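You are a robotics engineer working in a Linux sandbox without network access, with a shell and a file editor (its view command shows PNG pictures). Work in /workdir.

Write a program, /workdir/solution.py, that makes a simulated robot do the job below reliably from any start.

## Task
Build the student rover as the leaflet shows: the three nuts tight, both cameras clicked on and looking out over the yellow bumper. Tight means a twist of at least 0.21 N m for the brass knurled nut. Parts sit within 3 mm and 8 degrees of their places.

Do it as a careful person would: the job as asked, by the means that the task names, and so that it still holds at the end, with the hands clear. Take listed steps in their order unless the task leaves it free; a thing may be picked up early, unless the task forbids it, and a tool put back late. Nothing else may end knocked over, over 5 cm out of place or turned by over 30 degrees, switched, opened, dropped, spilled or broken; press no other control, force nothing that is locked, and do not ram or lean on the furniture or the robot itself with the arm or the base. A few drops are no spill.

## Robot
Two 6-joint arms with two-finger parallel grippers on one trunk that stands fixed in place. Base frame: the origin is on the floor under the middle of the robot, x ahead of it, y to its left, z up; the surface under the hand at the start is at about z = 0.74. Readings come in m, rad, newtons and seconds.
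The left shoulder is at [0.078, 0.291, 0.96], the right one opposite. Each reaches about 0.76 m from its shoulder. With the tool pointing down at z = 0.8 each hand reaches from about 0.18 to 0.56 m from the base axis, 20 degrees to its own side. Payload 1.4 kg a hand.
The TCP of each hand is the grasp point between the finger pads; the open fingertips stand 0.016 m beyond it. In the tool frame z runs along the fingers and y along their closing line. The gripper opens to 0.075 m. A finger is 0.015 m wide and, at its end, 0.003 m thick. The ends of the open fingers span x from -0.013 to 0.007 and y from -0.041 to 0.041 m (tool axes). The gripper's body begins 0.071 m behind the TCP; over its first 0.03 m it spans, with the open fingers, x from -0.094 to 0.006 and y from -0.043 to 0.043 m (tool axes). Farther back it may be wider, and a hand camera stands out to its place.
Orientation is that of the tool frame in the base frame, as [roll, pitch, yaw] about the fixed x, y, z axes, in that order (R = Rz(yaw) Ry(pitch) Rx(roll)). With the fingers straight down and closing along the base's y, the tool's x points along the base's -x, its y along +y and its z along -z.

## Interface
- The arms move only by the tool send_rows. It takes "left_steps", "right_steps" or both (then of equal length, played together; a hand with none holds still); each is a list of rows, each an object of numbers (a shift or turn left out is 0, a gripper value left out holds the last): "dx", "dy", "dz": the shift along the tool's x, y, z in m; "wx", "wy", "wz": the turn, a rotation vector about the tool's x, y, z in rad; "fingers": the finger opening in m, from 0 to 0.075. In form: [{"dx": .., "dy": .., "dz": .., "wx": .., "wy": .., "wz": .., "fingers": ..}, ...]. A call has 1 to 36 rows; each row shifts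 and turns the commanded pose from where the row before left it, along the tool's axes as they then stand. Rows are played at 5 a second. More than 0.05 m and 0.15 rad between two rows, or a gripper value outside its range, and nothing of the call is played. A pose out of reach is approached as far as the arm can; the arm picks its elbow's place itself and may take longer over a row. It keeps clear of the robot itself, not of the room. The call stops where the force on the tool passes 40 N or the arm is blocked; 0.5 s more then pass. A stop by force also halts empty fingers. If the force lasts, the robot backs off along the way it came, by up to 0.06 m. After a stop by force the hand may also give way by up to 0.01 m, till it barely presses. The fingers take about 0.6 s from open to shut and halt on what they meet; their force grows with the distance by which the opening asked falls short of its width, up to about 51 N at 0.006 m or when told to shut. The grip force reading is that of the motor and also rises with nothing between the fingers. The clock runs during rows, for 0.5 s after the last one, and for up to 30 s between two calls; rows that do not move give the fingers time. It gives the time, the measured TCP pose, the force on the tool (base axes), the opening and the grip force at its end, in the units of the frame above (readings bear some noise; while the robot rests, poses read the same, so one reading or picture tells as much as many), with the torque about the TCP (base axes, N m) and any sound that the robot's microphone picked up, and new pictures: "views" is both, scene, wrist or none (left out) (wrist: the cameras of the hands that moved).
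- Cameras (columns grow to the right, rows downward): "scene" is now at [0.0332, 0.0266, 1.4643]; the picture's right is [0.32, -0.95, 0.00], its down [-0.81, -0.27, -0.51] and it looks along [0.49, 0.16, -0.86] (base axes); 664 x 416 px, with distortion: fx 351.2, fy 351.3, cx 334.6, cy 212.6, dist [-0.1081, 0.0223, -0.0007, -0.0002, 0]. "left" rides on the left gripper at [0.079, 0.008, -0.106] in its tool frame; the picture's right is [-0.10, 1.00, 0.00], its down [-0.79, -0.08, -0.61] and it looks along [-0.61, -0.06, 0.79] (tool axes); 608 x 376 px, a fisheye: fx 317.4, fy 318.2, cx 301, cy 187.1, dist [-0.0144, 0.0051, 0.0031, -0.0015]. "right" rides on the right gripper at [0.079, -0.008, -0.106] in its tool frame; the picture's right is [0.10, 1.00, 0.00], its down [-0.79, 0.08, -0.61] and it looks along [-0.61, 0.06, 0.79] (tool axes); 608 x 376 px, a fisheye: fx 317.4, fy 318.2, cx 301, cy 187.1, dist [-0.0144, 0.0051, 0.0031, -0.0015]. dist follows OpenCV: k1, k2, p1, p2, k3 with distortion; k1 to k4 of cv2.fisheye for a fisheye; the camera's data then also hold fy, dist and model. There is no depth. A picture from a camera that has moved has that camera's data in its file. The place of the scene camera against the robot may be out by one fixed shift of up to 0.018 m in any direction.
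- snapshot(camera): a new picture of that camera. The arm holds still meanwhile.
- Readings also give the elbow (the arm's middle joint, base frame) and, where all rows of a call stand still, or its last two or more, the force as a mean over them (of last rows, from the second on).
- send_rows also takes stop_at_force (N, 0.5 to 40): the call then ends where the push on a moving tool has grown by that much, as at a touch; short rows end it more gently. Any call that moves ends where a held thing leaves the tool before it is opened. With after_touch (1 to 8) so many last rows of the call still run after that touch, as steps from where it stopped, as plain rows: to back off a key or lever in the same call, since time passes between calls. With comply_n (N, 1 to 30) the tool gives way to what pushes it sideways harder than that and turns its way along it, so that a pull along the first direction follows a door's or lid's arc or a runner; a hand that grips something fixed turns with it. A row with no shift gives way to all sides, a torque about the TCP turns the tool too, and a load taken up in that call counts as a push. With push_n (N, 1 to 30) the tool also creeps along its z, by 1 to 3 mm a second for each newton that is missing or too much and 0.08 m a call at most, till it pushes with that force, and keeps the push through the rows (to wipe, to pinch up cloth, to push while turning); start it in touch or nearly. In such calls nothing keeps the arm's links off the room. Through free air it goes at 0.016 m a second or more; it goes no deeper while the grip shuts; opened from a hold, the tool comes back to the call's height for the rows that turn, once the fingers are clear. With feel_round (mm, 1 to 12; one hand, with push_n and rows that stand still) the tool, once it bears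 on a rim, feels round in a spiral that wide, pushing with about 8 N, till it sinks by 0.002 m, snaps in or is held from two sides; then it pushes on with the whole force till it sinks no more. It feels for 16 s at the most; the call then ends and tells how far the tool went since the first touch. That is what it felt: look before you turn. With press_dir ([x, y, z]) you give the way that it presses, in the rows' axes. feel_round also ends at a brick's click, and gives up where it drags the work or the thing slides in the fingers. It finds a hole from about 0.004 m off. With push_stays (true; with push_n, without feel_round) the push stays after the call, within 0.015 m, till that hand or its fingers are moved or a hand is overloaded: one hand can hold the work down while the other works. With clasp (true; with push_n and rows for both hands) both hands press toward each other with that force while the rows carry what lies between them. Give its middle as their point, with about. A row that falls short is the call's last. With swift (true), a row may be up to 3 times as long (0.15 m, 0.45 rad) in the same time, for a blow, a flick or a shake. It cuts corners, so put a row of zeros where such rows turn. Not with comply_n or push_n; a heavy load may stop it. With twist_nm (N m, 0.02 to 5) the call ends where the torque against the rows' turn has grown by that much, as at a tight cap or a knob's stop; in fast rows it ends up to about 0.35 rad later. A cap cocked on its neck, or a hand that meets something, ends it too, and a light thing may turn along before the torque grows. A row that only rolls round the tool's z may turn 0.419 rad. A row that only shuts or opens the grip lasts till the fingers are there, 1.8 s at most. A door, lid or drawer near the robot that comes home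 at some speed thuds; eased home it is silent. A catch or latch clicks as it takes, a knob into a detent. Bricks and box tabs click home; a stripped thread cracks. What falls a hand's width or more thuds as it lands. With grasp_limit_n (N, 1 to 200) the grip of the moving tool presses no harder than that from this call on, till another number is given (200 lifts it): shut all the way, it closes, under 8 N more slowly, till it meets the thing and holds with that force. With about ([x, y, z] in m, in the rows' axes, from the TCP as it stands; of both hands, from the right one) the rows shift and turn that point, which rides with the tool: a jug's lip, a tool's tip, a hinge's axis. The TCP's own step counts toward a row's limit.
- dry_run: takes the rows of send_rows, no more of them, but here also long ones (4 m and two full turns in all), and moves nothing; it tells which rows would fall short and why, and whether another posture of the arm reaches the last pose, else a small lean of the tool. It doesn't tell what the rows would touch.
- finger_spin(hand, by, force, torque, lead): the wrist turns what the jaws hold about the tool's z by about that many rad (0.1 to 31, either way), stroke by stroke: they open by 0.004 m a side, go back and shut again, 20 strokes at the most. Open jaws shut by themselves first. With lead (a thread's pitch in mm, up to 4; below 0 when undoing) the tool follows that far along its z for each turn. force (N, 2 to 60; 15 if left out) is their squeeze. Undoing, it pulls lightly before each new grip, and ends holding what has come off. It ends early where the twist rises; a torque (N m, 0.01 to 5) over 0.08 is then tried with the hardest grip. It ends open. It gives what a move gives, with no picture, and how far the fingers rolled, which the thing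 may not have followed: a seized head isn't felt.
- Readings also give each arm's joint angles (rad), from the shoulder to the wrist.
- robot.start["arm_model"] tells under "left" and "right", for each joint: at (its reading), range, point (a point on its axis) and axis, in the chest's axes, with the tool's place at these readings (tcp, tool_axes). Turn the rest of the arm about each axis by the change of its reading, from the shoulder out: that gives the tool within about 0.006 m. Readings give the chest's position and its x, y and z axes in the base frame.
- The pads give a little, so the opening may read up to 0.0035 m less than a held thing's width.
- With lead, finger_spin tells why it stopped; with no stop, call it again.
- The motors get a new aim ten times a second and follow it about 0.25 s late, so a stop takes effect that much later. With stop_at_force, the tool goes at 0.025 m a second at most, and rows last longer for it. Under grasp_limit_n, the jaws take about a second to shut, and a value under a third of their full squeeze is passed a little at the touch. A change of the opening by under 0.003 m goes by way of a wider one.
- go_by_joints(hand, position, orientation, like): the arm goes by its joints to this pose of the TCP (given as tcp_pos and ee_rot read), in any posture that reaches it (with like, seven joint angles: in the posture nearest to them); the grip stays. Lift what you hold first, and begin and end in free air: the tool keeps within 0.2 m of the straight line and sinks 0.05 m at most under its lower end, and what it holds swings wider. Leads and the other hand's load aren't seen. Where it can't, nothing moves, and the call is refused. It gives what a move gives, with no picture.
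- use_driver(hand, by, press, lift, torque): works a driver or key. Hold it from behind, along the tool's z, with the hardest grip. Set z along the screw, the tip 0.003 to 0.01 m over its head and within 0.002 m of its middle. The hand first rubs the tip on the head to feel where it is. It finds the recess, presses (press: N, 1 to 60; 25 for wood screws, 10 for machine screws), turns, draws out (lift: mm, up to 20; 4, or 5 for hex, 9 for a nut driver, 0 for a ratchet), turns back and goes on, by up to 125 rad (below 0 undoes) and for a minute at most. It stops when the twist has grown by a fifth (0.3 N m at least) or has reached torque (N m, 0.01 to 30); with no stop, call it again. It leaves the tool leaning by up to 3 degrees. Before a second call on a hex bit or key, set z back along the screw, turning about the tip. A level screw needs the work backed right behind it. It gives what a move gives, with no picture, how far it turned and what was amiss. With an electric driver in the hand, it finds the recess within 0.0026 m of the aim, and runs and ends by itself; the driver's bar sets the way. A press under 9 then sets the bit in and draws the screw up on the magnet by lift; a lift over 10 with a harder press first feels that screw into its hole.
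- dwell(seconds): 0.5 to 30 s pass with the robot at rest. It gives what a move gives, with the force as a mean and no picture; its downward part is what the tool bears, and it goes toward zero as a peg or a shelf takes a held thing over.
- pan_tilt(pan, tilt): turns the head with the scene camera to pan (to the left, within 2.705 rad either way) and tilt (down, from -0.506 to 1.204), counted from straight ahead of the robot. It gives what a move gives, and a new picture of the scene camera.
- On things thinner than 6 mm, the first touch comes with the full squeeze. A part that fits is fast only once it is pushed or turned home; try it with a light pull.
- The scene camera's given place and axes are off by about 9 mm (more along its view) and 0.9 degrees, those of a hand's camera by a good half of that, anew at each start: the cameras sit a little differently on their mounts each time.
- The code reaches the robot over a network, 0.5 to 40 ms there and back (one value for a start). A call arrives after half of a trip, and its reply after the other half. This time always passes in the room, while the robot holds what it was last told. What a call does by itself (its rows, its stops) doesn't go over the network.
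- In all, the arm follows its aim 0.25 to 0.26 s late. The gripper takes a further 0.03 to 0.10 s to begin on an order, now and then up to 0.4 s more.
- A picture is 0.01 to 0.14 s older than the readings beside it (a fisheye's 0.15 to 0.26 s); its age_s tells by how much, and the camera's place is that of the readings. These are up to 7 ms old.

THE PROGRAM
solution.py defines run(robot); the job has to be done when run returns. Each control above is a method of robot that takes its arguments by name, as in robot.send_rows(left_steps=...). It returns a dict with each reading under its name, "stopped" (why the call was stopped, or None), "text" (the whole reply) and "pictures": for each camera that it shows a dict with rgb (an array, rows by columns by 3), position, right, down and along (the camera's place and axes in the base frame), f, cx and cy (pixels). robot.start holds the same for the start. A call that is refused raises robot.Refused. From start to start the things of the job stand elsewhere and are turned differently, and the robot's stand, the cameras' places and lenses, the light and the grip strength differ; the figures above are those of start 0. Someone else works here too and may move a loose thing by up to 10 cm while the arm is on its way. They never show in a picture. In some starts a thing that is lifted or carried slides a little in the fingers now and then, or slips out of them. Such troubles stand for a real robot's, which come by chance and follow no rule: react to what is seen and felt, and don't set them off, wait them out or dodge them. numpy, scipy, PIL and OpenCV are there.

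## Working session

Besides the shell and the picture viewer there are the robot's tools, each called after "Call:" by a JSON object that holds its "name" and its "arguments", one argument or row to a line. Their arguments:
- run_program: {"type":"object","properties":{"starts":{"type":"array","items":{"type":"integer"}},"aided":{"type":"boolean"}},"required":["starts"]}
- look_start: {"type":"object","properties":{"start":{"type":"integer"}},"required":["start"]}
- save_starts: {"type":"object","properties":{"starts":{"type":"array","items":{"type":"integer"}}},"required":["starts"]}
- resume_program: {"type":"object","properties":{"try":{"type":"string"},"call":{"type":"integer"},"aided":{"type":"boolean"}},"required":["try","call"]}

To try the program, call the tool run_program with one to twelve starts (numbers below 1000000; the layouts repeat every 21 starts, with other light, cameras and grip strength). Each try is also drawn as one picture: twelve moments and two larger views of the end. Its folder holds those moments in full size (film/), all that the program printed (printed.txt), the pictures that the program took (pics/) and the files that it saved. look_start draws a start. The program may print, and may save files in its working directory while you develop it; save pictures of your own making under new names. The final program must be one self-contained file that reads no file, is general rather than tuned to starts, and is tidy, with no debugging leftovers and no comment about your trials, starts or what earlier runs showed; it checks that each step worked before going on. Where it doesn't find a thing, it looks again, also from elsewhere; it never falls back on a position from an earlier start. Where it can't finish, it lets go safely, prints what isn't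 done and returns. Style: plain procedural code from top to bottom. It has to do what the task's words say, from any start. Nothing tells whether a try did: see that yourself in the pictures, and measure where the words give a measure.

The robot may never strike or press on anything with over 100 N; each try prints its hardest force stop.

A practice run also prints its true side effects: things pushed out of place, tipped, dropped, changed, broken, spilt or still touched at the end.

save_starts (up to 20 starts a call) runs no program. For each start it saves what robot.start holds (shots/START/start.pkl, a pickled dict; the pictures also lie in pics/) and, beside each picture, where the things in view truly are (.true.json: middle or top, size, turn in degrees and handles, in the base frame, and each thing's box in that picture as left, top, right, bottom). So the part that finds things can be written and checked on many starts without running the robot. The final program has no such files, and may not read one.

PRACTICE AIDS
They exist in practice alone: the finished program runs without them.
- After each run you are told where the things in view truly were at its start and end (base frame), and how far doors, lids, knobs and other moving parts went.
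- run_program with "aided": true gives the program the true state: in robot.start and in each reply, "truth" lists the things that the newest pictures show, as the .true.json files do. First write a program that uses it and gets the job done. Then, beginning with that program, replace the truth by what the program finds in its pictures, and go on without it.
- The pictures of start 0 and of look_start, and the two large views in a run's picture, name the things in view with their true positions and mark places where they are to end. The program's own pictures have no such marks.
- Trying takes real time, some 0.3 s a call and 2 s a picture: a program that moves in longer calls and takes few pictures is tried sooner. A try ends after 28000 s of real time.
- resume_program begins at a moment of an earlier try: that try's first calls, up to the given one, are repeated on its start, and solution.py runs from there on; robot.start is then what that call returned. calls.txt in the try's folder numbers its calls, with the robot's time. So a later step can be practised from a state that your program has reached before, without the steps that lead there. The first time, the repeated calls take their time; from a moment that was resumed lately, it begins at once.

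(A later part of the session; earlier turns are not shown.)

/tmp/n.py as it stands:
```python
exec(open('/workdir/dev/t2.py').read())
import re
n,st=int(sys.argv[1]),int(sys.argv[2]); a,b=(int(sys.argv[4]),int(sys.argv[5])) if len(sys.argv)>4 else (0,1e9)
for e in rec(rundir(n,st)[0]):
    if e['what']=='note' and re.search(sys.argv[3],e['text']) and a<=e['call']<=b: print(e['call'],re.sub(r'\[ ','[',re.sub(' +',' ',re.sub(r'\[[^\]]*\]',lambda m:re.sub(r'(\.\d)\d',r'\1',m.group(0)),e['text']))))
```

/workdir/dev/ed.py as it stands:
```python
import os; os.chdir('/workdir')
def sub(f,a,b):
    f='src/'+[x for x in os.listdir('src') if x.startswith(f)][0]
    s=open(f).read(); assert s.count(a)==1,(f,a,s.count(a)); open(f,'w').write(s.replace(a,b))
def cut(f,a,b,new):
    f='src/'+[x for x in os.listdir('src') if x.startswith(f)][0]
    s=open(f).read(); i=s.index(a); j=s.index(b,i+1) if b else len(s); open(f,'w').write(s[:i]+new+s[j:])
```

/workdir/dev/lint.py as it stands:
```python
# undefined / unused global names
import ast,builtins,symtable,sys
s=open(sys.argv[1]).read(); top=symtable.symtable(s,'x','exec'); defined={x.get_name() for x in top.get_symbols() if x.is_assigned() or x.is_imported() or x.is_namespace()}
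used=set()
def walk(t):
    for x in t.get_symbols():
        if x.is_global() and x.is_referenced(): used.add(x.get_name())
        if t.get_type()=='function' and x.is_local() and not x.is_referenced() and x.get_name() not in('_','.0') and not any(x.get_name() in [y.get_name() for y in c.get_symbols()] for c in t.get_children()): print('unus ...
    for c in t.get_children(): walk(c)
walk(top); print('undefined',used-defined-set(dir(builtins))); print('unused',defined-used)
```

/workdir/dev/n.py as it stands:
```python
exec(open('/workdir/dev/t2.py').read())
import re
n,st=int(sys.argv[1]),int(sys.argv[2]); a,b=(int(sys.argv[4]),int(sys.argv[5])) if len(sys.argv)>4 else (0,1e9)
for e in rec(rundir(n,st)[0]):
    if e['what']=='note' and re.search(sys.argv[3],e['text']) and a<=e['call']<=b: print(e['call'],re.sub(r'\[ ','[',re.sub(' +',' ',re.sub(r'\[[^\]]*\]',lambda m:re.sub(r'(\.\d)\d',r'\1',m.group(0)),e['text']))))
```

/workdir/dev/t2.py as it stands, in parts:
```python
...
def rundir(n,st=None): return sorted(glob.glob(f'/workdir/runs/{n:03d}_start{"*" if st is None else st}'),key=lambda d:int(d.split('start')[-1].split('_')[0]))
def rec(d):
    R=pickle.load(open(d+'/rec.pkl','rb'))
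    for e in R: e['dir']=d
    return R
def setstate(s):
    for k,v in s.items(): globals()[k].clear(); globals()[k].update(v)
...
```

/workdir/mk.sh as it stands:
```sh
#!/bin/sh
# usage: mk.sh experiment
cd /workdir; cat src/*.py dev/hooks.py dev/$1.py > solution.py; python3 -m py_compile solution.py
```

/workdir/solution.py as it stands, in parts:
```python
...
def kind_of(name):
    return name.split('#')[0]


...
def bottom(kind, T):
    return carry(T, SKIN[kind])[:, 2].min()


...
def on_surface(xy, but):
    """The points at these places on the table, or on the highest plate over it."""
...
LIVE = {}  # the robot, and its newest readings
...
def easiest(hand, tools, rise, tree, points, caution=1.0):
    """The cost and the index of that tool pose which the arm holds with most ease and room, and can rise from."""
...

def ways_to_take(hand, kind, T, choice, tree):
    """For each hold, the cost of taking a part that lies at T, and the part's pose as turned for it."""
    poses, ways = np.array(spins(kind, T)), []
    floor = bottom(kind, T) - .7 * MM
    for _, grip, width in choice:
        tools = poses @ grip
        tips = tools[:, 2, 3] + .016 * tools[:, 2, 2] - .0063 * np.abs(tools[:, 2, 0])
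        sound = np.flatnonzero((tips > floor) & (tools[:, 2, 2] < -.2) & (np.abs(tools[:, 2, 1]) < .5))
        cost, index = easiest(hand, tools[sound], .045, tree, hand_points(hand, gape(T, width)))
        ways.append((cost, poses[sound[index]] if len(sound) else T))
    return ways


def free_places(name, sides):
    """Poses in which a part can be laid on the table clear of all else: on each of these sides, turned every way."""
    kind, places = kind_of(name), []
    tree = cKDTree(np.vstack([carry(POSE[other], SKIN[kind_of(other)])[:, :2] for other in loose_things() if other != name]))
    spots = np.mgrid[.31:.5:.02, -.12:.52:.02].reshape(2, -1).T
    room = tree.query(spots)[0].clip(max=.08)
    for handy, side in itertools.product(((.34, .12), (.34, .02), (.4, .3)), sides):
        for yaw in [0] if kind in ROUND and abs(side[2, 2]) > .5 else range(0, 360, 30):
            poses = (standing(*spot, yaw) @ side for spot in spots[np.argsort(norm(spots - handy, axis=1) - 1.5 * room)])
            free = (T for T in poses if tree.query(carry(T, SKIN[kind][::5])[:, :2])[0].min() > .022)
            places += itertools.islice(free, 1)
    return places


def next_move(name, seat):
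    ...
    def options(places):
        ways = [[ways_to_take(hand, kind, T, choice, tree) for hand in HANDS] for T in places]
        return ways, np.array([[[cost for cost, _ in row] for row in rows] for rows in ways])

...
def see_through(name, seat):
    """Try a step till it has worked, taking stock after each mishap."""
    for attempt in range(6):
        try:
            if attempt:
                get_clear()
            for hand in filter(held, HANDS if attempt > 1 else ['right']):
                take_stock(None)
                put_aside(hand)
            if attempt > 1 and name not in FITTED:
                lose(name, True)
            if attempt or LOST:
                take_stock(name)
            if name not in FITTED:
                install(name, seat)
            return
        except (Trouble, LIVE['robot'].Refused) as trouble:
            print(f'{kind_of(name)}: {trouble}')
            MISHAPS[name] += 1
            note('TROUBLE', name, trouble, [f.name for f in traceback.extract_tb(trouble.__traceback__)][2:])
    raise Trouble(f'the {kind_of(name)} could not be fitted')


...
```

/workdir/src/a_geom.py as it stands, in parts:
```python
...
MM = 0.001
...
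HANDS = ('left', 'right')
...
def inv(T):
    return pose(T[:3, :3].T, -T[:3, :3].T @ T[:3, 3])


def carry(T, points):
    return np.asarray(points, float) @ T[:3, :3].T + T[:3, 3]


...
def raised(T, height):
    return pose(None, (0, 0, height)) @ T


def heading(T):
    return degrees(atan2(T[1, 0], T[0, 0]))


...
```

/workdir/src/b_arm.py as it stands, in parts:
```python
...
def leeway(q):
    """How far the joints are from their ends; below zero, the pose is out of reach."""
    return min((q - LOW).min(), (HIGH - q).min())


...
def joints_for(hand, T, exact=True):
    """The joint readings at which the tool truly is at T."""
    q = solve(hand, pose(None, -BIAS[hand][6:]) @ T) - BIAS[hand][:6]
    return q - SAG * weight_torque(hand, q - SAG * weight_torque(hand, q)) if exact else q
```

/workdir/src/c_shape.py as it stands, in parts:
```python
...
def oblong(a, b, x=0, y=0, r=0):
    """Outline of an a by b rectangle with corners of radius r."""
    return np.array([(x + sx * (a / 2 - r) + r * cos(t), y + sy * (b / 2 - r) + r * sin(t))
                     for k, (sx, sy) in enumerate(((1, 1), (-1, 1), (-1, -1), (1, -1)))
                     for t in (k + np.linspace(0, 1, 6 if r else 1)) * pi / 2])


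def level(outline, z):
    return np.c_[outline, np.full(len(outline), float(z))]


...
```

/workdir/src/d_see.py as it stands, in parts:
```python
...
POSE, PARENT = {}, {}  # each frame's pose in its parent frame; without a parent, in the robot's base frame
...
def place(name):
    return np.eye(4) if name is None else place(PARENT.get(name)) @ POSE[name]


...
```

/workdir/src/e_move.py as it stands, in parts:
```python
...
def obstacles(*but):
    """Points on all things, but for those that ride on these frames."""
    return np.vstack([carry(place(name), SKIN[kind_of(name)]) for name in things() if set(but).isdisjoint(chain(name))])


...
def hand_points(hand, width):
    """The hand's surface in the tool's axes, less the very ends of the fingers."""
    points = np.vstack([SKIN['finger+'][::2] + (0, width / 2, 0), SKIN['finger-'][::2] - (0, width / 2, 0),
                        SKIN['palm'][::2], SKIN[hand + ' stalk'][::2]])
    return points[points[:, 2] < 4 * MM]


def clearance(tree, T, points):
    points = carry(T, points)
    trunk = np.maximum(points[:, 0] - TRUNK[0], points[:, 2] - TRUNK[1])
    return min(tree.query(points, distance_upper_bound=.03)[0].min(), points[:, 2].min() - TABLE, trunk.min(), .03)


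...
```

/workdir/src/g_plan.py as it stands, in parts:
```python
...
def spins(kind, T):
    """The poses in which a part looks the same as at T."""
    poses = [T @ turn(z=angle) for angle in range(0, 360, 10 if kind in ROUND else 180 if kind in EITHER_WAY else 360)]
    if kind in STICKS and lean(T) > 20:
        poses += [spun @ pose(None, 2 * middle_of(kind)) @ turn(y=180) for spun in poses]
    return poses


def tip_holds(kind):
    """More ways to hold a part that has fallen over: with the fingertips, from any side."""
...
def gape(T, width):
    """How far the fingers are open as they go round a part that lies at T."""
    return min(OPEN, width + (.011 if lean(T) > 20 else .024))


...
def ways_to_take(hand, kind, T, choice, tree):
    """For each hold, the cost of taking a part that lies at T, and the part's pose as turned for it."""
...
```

```bash
cd /workdir && cat > /tmp/p2.py <<'EOF'
import sys; sys.argv[0]='n.py'
exec(open('/workdir/dev/t2.py').read())
for st,call in((113,184),(143,161),(143,255)):
    R=rec(rundir(28,st)[0])
    i=[i for i,e in enumerate(R) if e['what']=='note' and e['text'].startswith('SEEK') and e['call']==call][0]
    e=[e for e in R[i:] if e['what']=='steer'][0]; setstate(e['before'])
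    name='short post#2'; kind='short post'; T=place(name)
    print(st,'post in rack',carry(inv(POSE['rack'])@T,[(0,0,0),(0,0,.04)])*1e3,'rack',POSE['rack'][:2,3],heading(POSE['rack']))
    tree=cKDTree(obstacles(name,*HANDS))
    for _,grip,width in tip_holds(kind)[-3:]:
        for S in spins(kind,T):
            t=S@grip
            if t[2,2]<-.9:
                ends = np.vstack([level(oblong(12.6, gape(T, width) / MM + 3), z) for z in (7, 11, 16)]) * MM
                print(np.round(grip[:3,3]*1e3),round(width*1e3),'z',t[:3,2],'x',t[:3,0],'tips %.1f'%(tree.query(carry(t,ends))[0].min()*1e3),[('%.2f %.1f'%(leeway(joints_for(h,t,False)),1e3*clearance(tree,t,hand_points(h,gape(T,width))))) for h in HANDS])
        break
EOF
python3 /tmp/p2.py
```

```text
113 post in rack [[-55.43  26.63   7.85]
 [-57.38  66.58   7.83]] rack [ 0.58 -0.05] 2.600962473971598
[ 0. 13. 20.] 40 z [ 0.34  0.03 -0.94] x [-0.94 -0.09 -0.34] tips 2.1 ['0.68 0.8', '0.81 0.8']
[ 0. 13. 20.] 40 z [ 0.17  0.02 -0.98] x [-0.98 -0.09 -0.17] tips 2.5 ['-0.06 4.8', '0.31 4.8']
[ 0. 13. 20.] 40 z [-0. -0. -1.] x [-1.   -0.09  0.  ] tips 2.7 ['-0.06 3.6', '-0.05 3.6']
[ 0. 13. 20.] 40 z [-0.17 -0.02 -0.98] x [-0.98 -0.09  0.17] tips 1.8 ['-0.06 0.7', '-0.05 0.7']
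[ 0. 13. 20.] 40 z [-0.34 -0.03 -0.94] x [-0.94 -0.09  0.34] tips 2.0 ['-0.12 0.2', '-0.11 0.2']
[ 0. 13. 20.] 40 z [ 0.34  0.03 -0.94] x [0.94 0.09 0.34] tips 2.1 ['-0.31 0.6', '-0.43 0.6']
[ 0. 13. 20.] 40 z [ 0.17  0.02 -0.98] x [0.98 0.09 0.17] tips 2.5 ['-0.32 1.3', '-0.44 1.3']
[ 0. 13. 20.] 40 z [-0. -0. -1.] x [ 1.    0.09 -0.  ] tips 2.7 ['-0.36 1.5', '-0.47 1.5']
[ 0. 13. 20.] 40 z [-0.17 -0.02 -0.98] x [ 0.98  0.09 -0.17] tips 1.8 ['-0.40 0.8', '-0.51 0.8']
[ 0. 13. 20.] 40 z [-0.34 -0.03 -0.94] x [ 0.94  0.09 -0.34] tips 2.0 ['-0.46 1.9', '-0.56 1.9']
143 post in rack [[-53.93  25.52   7.21]
 [-57.37  65.37   7.52]] rack [ 0.56 -0.06] -0.4920047741855237
[ 0. 13. 20.] 40 z [ 0.34  0.03 -0.94] x [-0.94 -0.07 -0.34] tips 0.9 ['0.61 1.6', '0.77 1.6']
[ 0. 13. 20.] 40 z [ 0.17  0.02 -0.98] x [-0.98 -0.08 -0.17] tips 2.0 ['-0.06 3.8', '0.19 3.8']
[ 0. 13. 20.] 40 z [-0.    0.01 -1.  ] x [-1.   -0.08  0.  ] tips 1.2 ['-0.06 2.1', '-0.06 2.1']
[ 0. 13. 20.] 40 z [-0.17 -0.01 -0.98] x [-0.98 -0.08  0.17] tips 1.3 ['-0.06 0.3', '-0.06 0.3']
[ 0. 13. 20.] 40 z [-0.34 -0.02 -0.94] x [-0.94 -0.08  0.34] tips 0.9 ['-0.10 0.6', '-0.14 0.6']
[ 0. 13. 20.] 40 z [ 0.34  0.03 -0.94] x [0.94 0.07 0.34] tips 0.9 ['-0.26 1.1', '-0.52 1.1']
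[ 0. 13. 20.] 40 z [ 0.17  0.02 -0.98] x [0.98 0.08 0.17] tips 2.0 ['-0.28 1.8', '-0.54 1.8']
[ 0. 13. 20.] 40 z [-0.    0.01 -1.  ] x [ 1.    0.08 -0.  ] tips 1.2 ['-0.32 0.7', '-0.56 0.7']
[ 0. 13. 20.] 40 z [-0.17 -0.01 -0.98] x [ 0.98  0.08 -0.17] tips 1.3 ['-0.36 0.6', '-0.60 0.6']
[ 0. 13. 20.] 40 z [-0.34 -0.02 -0.94] x [ 0.94  0.08 -0.34] tips 0.9 ['-0.42 0.6', '-0.65 0.6']
143 post in rack [[-53.9   24.64   7.61]
 [-53.68  64.64   8.06]] rack [ 0.56 -0.06] -0.48190440556589315
[ 0. 13. 20.] 40 z [ 0.34  0.01 -0.94] x [-0.94  0.02 -0.34] tips 1.0 ['0.62 1.4', '0.75 1.4']
[ 0. 13. 20.] 40 z [ 0.18  0.01 -0.98] x [-0.98  0.02 -0.18] tips 1.1 ['-0.06 3.2', '0.20 3.2']
[ 0. 13. 20.] 40 z [ 0.    0.01 -1.  ] x [-1.    0.01 -0.  ] tips 1.5 ['-0.06 2.7', '-0.06 2.7']
[ 0. 13. 20.] 40 z [-0.17  0.01 -0.99] x [-0.98  0.01  0.17] tips 1.0 ['-0.06 0.4', '-0.06 0.4']
[ 0. 13. 20.] 40 z [-0.34  0.02 -0.94] x [-0.94  0.01  0.34] tips 1.4 ['-0.12 0.6', '-0.13 0.6']
[ 0. 13. 20.] 40 z [ 0.34  0.01 -0.94] x [ 0.94 -0.02  0.34] tips 1.0 ['-0.37 1.0', '-0.42 1.0']
[ 0. 13. 20.] 40 z [ 0.18  0.01 -0.98] x [ 0.98 -0.02  0.18] tips 1.1 ['-0.38 0.3', '-0.44 0.3']
[ 0. 13. 20.] 40 z [ 0.    0.01 -1.  ] x [ 1.   -0.01  0.  ] tips 1.5 ['-0.41 1.1', '-0.47 1.1']
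[ 0. 13. 20.] 40 z [-0.17  0.01 -0.99] x [ 0.98 -0.01 -0.17] tips 1.0 ['-0.45 0.4', '-0.51 0.4']
[ 0. 13. 20.] 40 z [-0.34  0.02 -0.94] x [ 0.94 -0.01 -0.34] tips 1.4 ['-0.51 1.4', '-0.57 1.4']
```

```bash
cd /workdir && cat > /tmp/p2.py <<'EOF'
import sys; sys.argv[0]='n.py'
exec(open('/workdir/dev/t2.py').read())
for st,call in((113,184),(143,161),(143,255)):
    R=rec(rundir(28,st)[0])
    i=[i for i,e in enumerate(R) if e['what']=='note' and e['text'].startswith('SEEK') and e['call']==call][0]
    e=[e for e in R[i:] if e['what']=='steer'][0]; setstate(e['before'])
    name='short post#2'; kind='short post'; T=place(name)
    tree=cKDTree(obstacles(name,*HANDS))
    for h in HANDS: print(st,h,[round(c,1) for c,_ in ways_to_take(h,kind,T,tip_holds(kind)[-3:],tree)])
    for _,grip,width in tip_holds(kind)[-2:]:
        for S in spins(kind,T):
            t=S@grip
            if t[2,2]<-.9 and leeway(joints_for('right',t,False))>0:
                ends = np.vstack([level(oblong(12.6, gape(T, width) / MM + 3), z) for z in (7, 11, 16)]) * MM
                print(np.round(grip[:3,3]*1e3),round(width*1e3),'z',t[:3,2],'x',t[:3,0],'tips %.1f'%(tree.query(carry(t,ends))[0].min()*1e3),[('%.2f %.1f'%(leeway(joints_for(h,t,False)),1e3*clearance(tree,t,hand_points(h,gape(T,width))))) for h in HANDS],joints_for('right',t,False),joints_for('right',raised(t,.045),False))
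EOF
python3 /tmp/p2.py
```

```text
113 left [inf, inf, inf]
113 right [inf, inf, inf]
[ 4. 13. 20.] 40 z [ 0.34  0.03 -0.94] x [-0.94 -0.09 -0.34] tips 2.9 ['0.71 1.3', '0.84 1.3'] [0.61 1.05 1.14 0.63 0.18 0.57] [0.61 0.98 1.09 0.75 0.18 0.57]
[ 4. 13. 20.] 40 z [ 0.17  0.02 -0.98] x [-0.98 -0.09 -0.17] tips 3.8 ['0.14 1.3', '0.38 1.3'] [0.58 1.27 0.68 1.02 0.09 0.56] [0.58 1.25 0.55 1.17 0.09 0.56]
[-4. 13. 20.] 40 z [ 0.34  0.03 -0.94] x [-0.94 -0.09 -0.34] tips 0.4 ['0.65 4.5', '0.78 4.5'] [0.61 1.07 1.08 0.66 0.18 0.56] [0.61 1.01 1.02 0.79 0.18 0.56]
[-4. 13. 20.] 40 z [ 0.17  0.02 -0.98] x [-0.98 -0.09 -0.17] tips 1.6 ['-0.06 6.1', '0.23 6.1'] [0.58 1.35 0.53 1.09 0.09 0.55] [0.58 1.4  0.25 1.33 0.09 0.55]
143 left [inf, inf, inf]
143 right [inf, inf, inf]
[ 4. 13. 20.] 40 z [ 0.34  0.03 -0.94] x [-0.94 -0.07 -0.34] tips 3.5 ['0.65 1.6', '0.80 1.6'] [0.6  1.07 1.1  0.66 0.16 0.49] [0.6  1.   1.05 0.79 0.16 0.49]
[ 4. 13. 20.] 40 z [ 0.17  0.02 -0.98] x [-0.98 -0.08 -0.17] tips 2.9 ['-0.06 1.6', '0.29 1.6'] [0.57 1.32 0.59 1.08 0.07 0.47] [0.57 1.32 0.41 1.26 0.07 0.47]
[-4. 13. 20.] 40 z [ 0.34  0.03 -0.94] x [-0.94 -0.07 -0.34] tips 1.9 ['0.58 3.5', '0.74 3.5'] [0.59 1.1  1.04 0.7  0.16 0.48] [0.59 1.04 0.98 0.83 0.16 0.48]
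[-4. 13. 20.] 40 z [ 0.17  0.02 -0.98] x [-0.98 -0.08 -0.17] tips 1.5 ['-0.06 5.1', '0.03 5.1'] [0.56 1.44 0.33 1.21 0.07 0.47] [0.56 1.4  0.24 1.35 0.07 0.47]
143 left [inf, inf, inf]
143 right [inf, inf, inf]
[ 4. 13. 20.] 40 z [ 0.34  0.01 -0.94] x [-0.94  0.02 -0.34] tips 2.9 ['0.66 1.5', '0.78 1.5'] [0.6  1.08 1.08 0.69 0.18 0.57] [0.6  1.01 1.02 0.81 0.18 0.57]
[ 4. 13. 20.] 40 z [ 0.18  0.01 -0.98] x [-0.98  0.02 -0.18] tips 2.4 ['-0.06 1.2', '0.28 1.2'] [0.57 1.32 0.58 1.09 0.08 0.56] [0.57 1.32 0.4  1.27 0.08 0.56]
[-4. 13. 20.] 40 z [ 0.34  0.01 -0.94] x [-0.94  0.02 -0.34] tips 1.2 ['0.59 3.3', '0.72 3.3'] [0.59 1.11 1.02 0.72 0.18 0.57] [0.59 1.04 0.96 0.85 0.18 0.57]
[-4. 13. 20.] 40 z [ 0.18  0.01 -0.98] x [-0.98  0.02 -0.18] tips 1.8 ['-0.06 5.0', '0.05 5.0'] [0.56 1.43 0.35 1.21 0.08 0.55] [0.56 1.4  0.24 1.35 0.08 0.55]
```

```bash
cd /workdir && cat > /tmp/e5.py <<'EOF'
exec(open('/workdir/dev/ed.py').read())
cut('g','def ways_to_take','def free_places','''def ways_to_take(hand, name, T, choice, tree):
    """For each hold, the cost of taking a part that lies at T, and the part's pose as turned for it."""
    poses, ways = np.array(spins(kind_of(name), T)), []
    floor = bottom(kind_of(name), T) - .7 * MM
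    for _, grip, width in choice:
        tools = poses @ grip
        lowest = tools[:, 2, 3] + .016 * tools[:, 2, 2] - .0063 * np.abs(tools[:, 2, 0])
        sound = np.flatnonzero((lowest > floor) & (tools[:, 2, 2] < -.2) & (np.abs(tools[:, 2, 1]) < .5))
        cost, index = easiest(hand, tools[sound], .045, tree, hand_points(hand, gape(T, width)))
        if cost < np.inf:
            tips = carry(tools[sound[index]], level(oblong(12.6, gape(T, width) / MM + 6), 16) * MM)
            cost += 8 * (on_surface(tips[:, :2], name)[:, 2] > tips[:, 2] + .003).any()
        ways.append((cost, poses[sound[index]] if len(sound) else T))
    return ways


''')
sub('g','ways_to_take(hand, kind, T, choice, tree) for','ways_to_take(hand, name, T, choice, tree) for')
sub('h',"except (Trouble, LIVE['robot'].Refused) as trouble:","except (Trouble, ValueError, LIVE['robot'].Refused) as trouble:")
EOF
python3 /tmp/e5.py; python3 /tmp/p1.py; ./mk.sh x1; python3 dev/lint.py solution.py
```

```text
PLAN short post#2 9.08 right 16 l90 p5 y-265 p5 y-30 to l90 0.35 0.05
PLAN short post#2 16.26733889233113 right 40 l90 p20 y5 p10 y60 to l90 0.39 0.03
66.52603721618652
PLAN short post#2 9.83 right 16 l90 p5 y-266 p5 y-30 to l90 0.31 0.09
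PLAN short post#2 17.832565392989093 right 16 l90 p5 y-266 p5 y-30 to l90 0.31 0.09
68.81670451164246
PLAN short post#2 11.58 left 16 l91 p9 y-91 p10 y-30 to l90 0.37 0.09
PLAN short post#2 17.427085671952714 left 16 l89 p9 y-91 p10 y-30 to l90 0.37 0.09
55.47055959701538
unused local oblong a
unused local oblong b
unused local oblong x
unused local oblong y
unused local oblong r
unused local turned x
unused local turned y
unused local turned n
unused local rounded_box a
unused local rounded_box b
unused local rounded_box z0
unused local rounded_box z1
unused local rounded_box r
unused local tray a
unused local tray b
unused local tray x
unused local tray y
unused local things root
unused local sightings soft
unused local sightings rate
unused local rests body
unused local obstacles but
unused local travel run
unused local measure guesses
unused local measure steady
unused local recognise spot
unused local recognise middle
unused local recognise floor
unused local misses offsets
unused local take_bearings correction
unused local holds headings
unused local holds width
unused local holds depth
unused local holds pitches
unused local options T
unused local look_at point
unused local look_at yaw
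unused local look_at distance
unused local look_at normal
unused local watch y
unused local swing sink
unused local swing axis
unused local swing start
unused local grip_for_turning seat
undefined {'_t0'}
unused {'random', 'restore', 'skin'}
```

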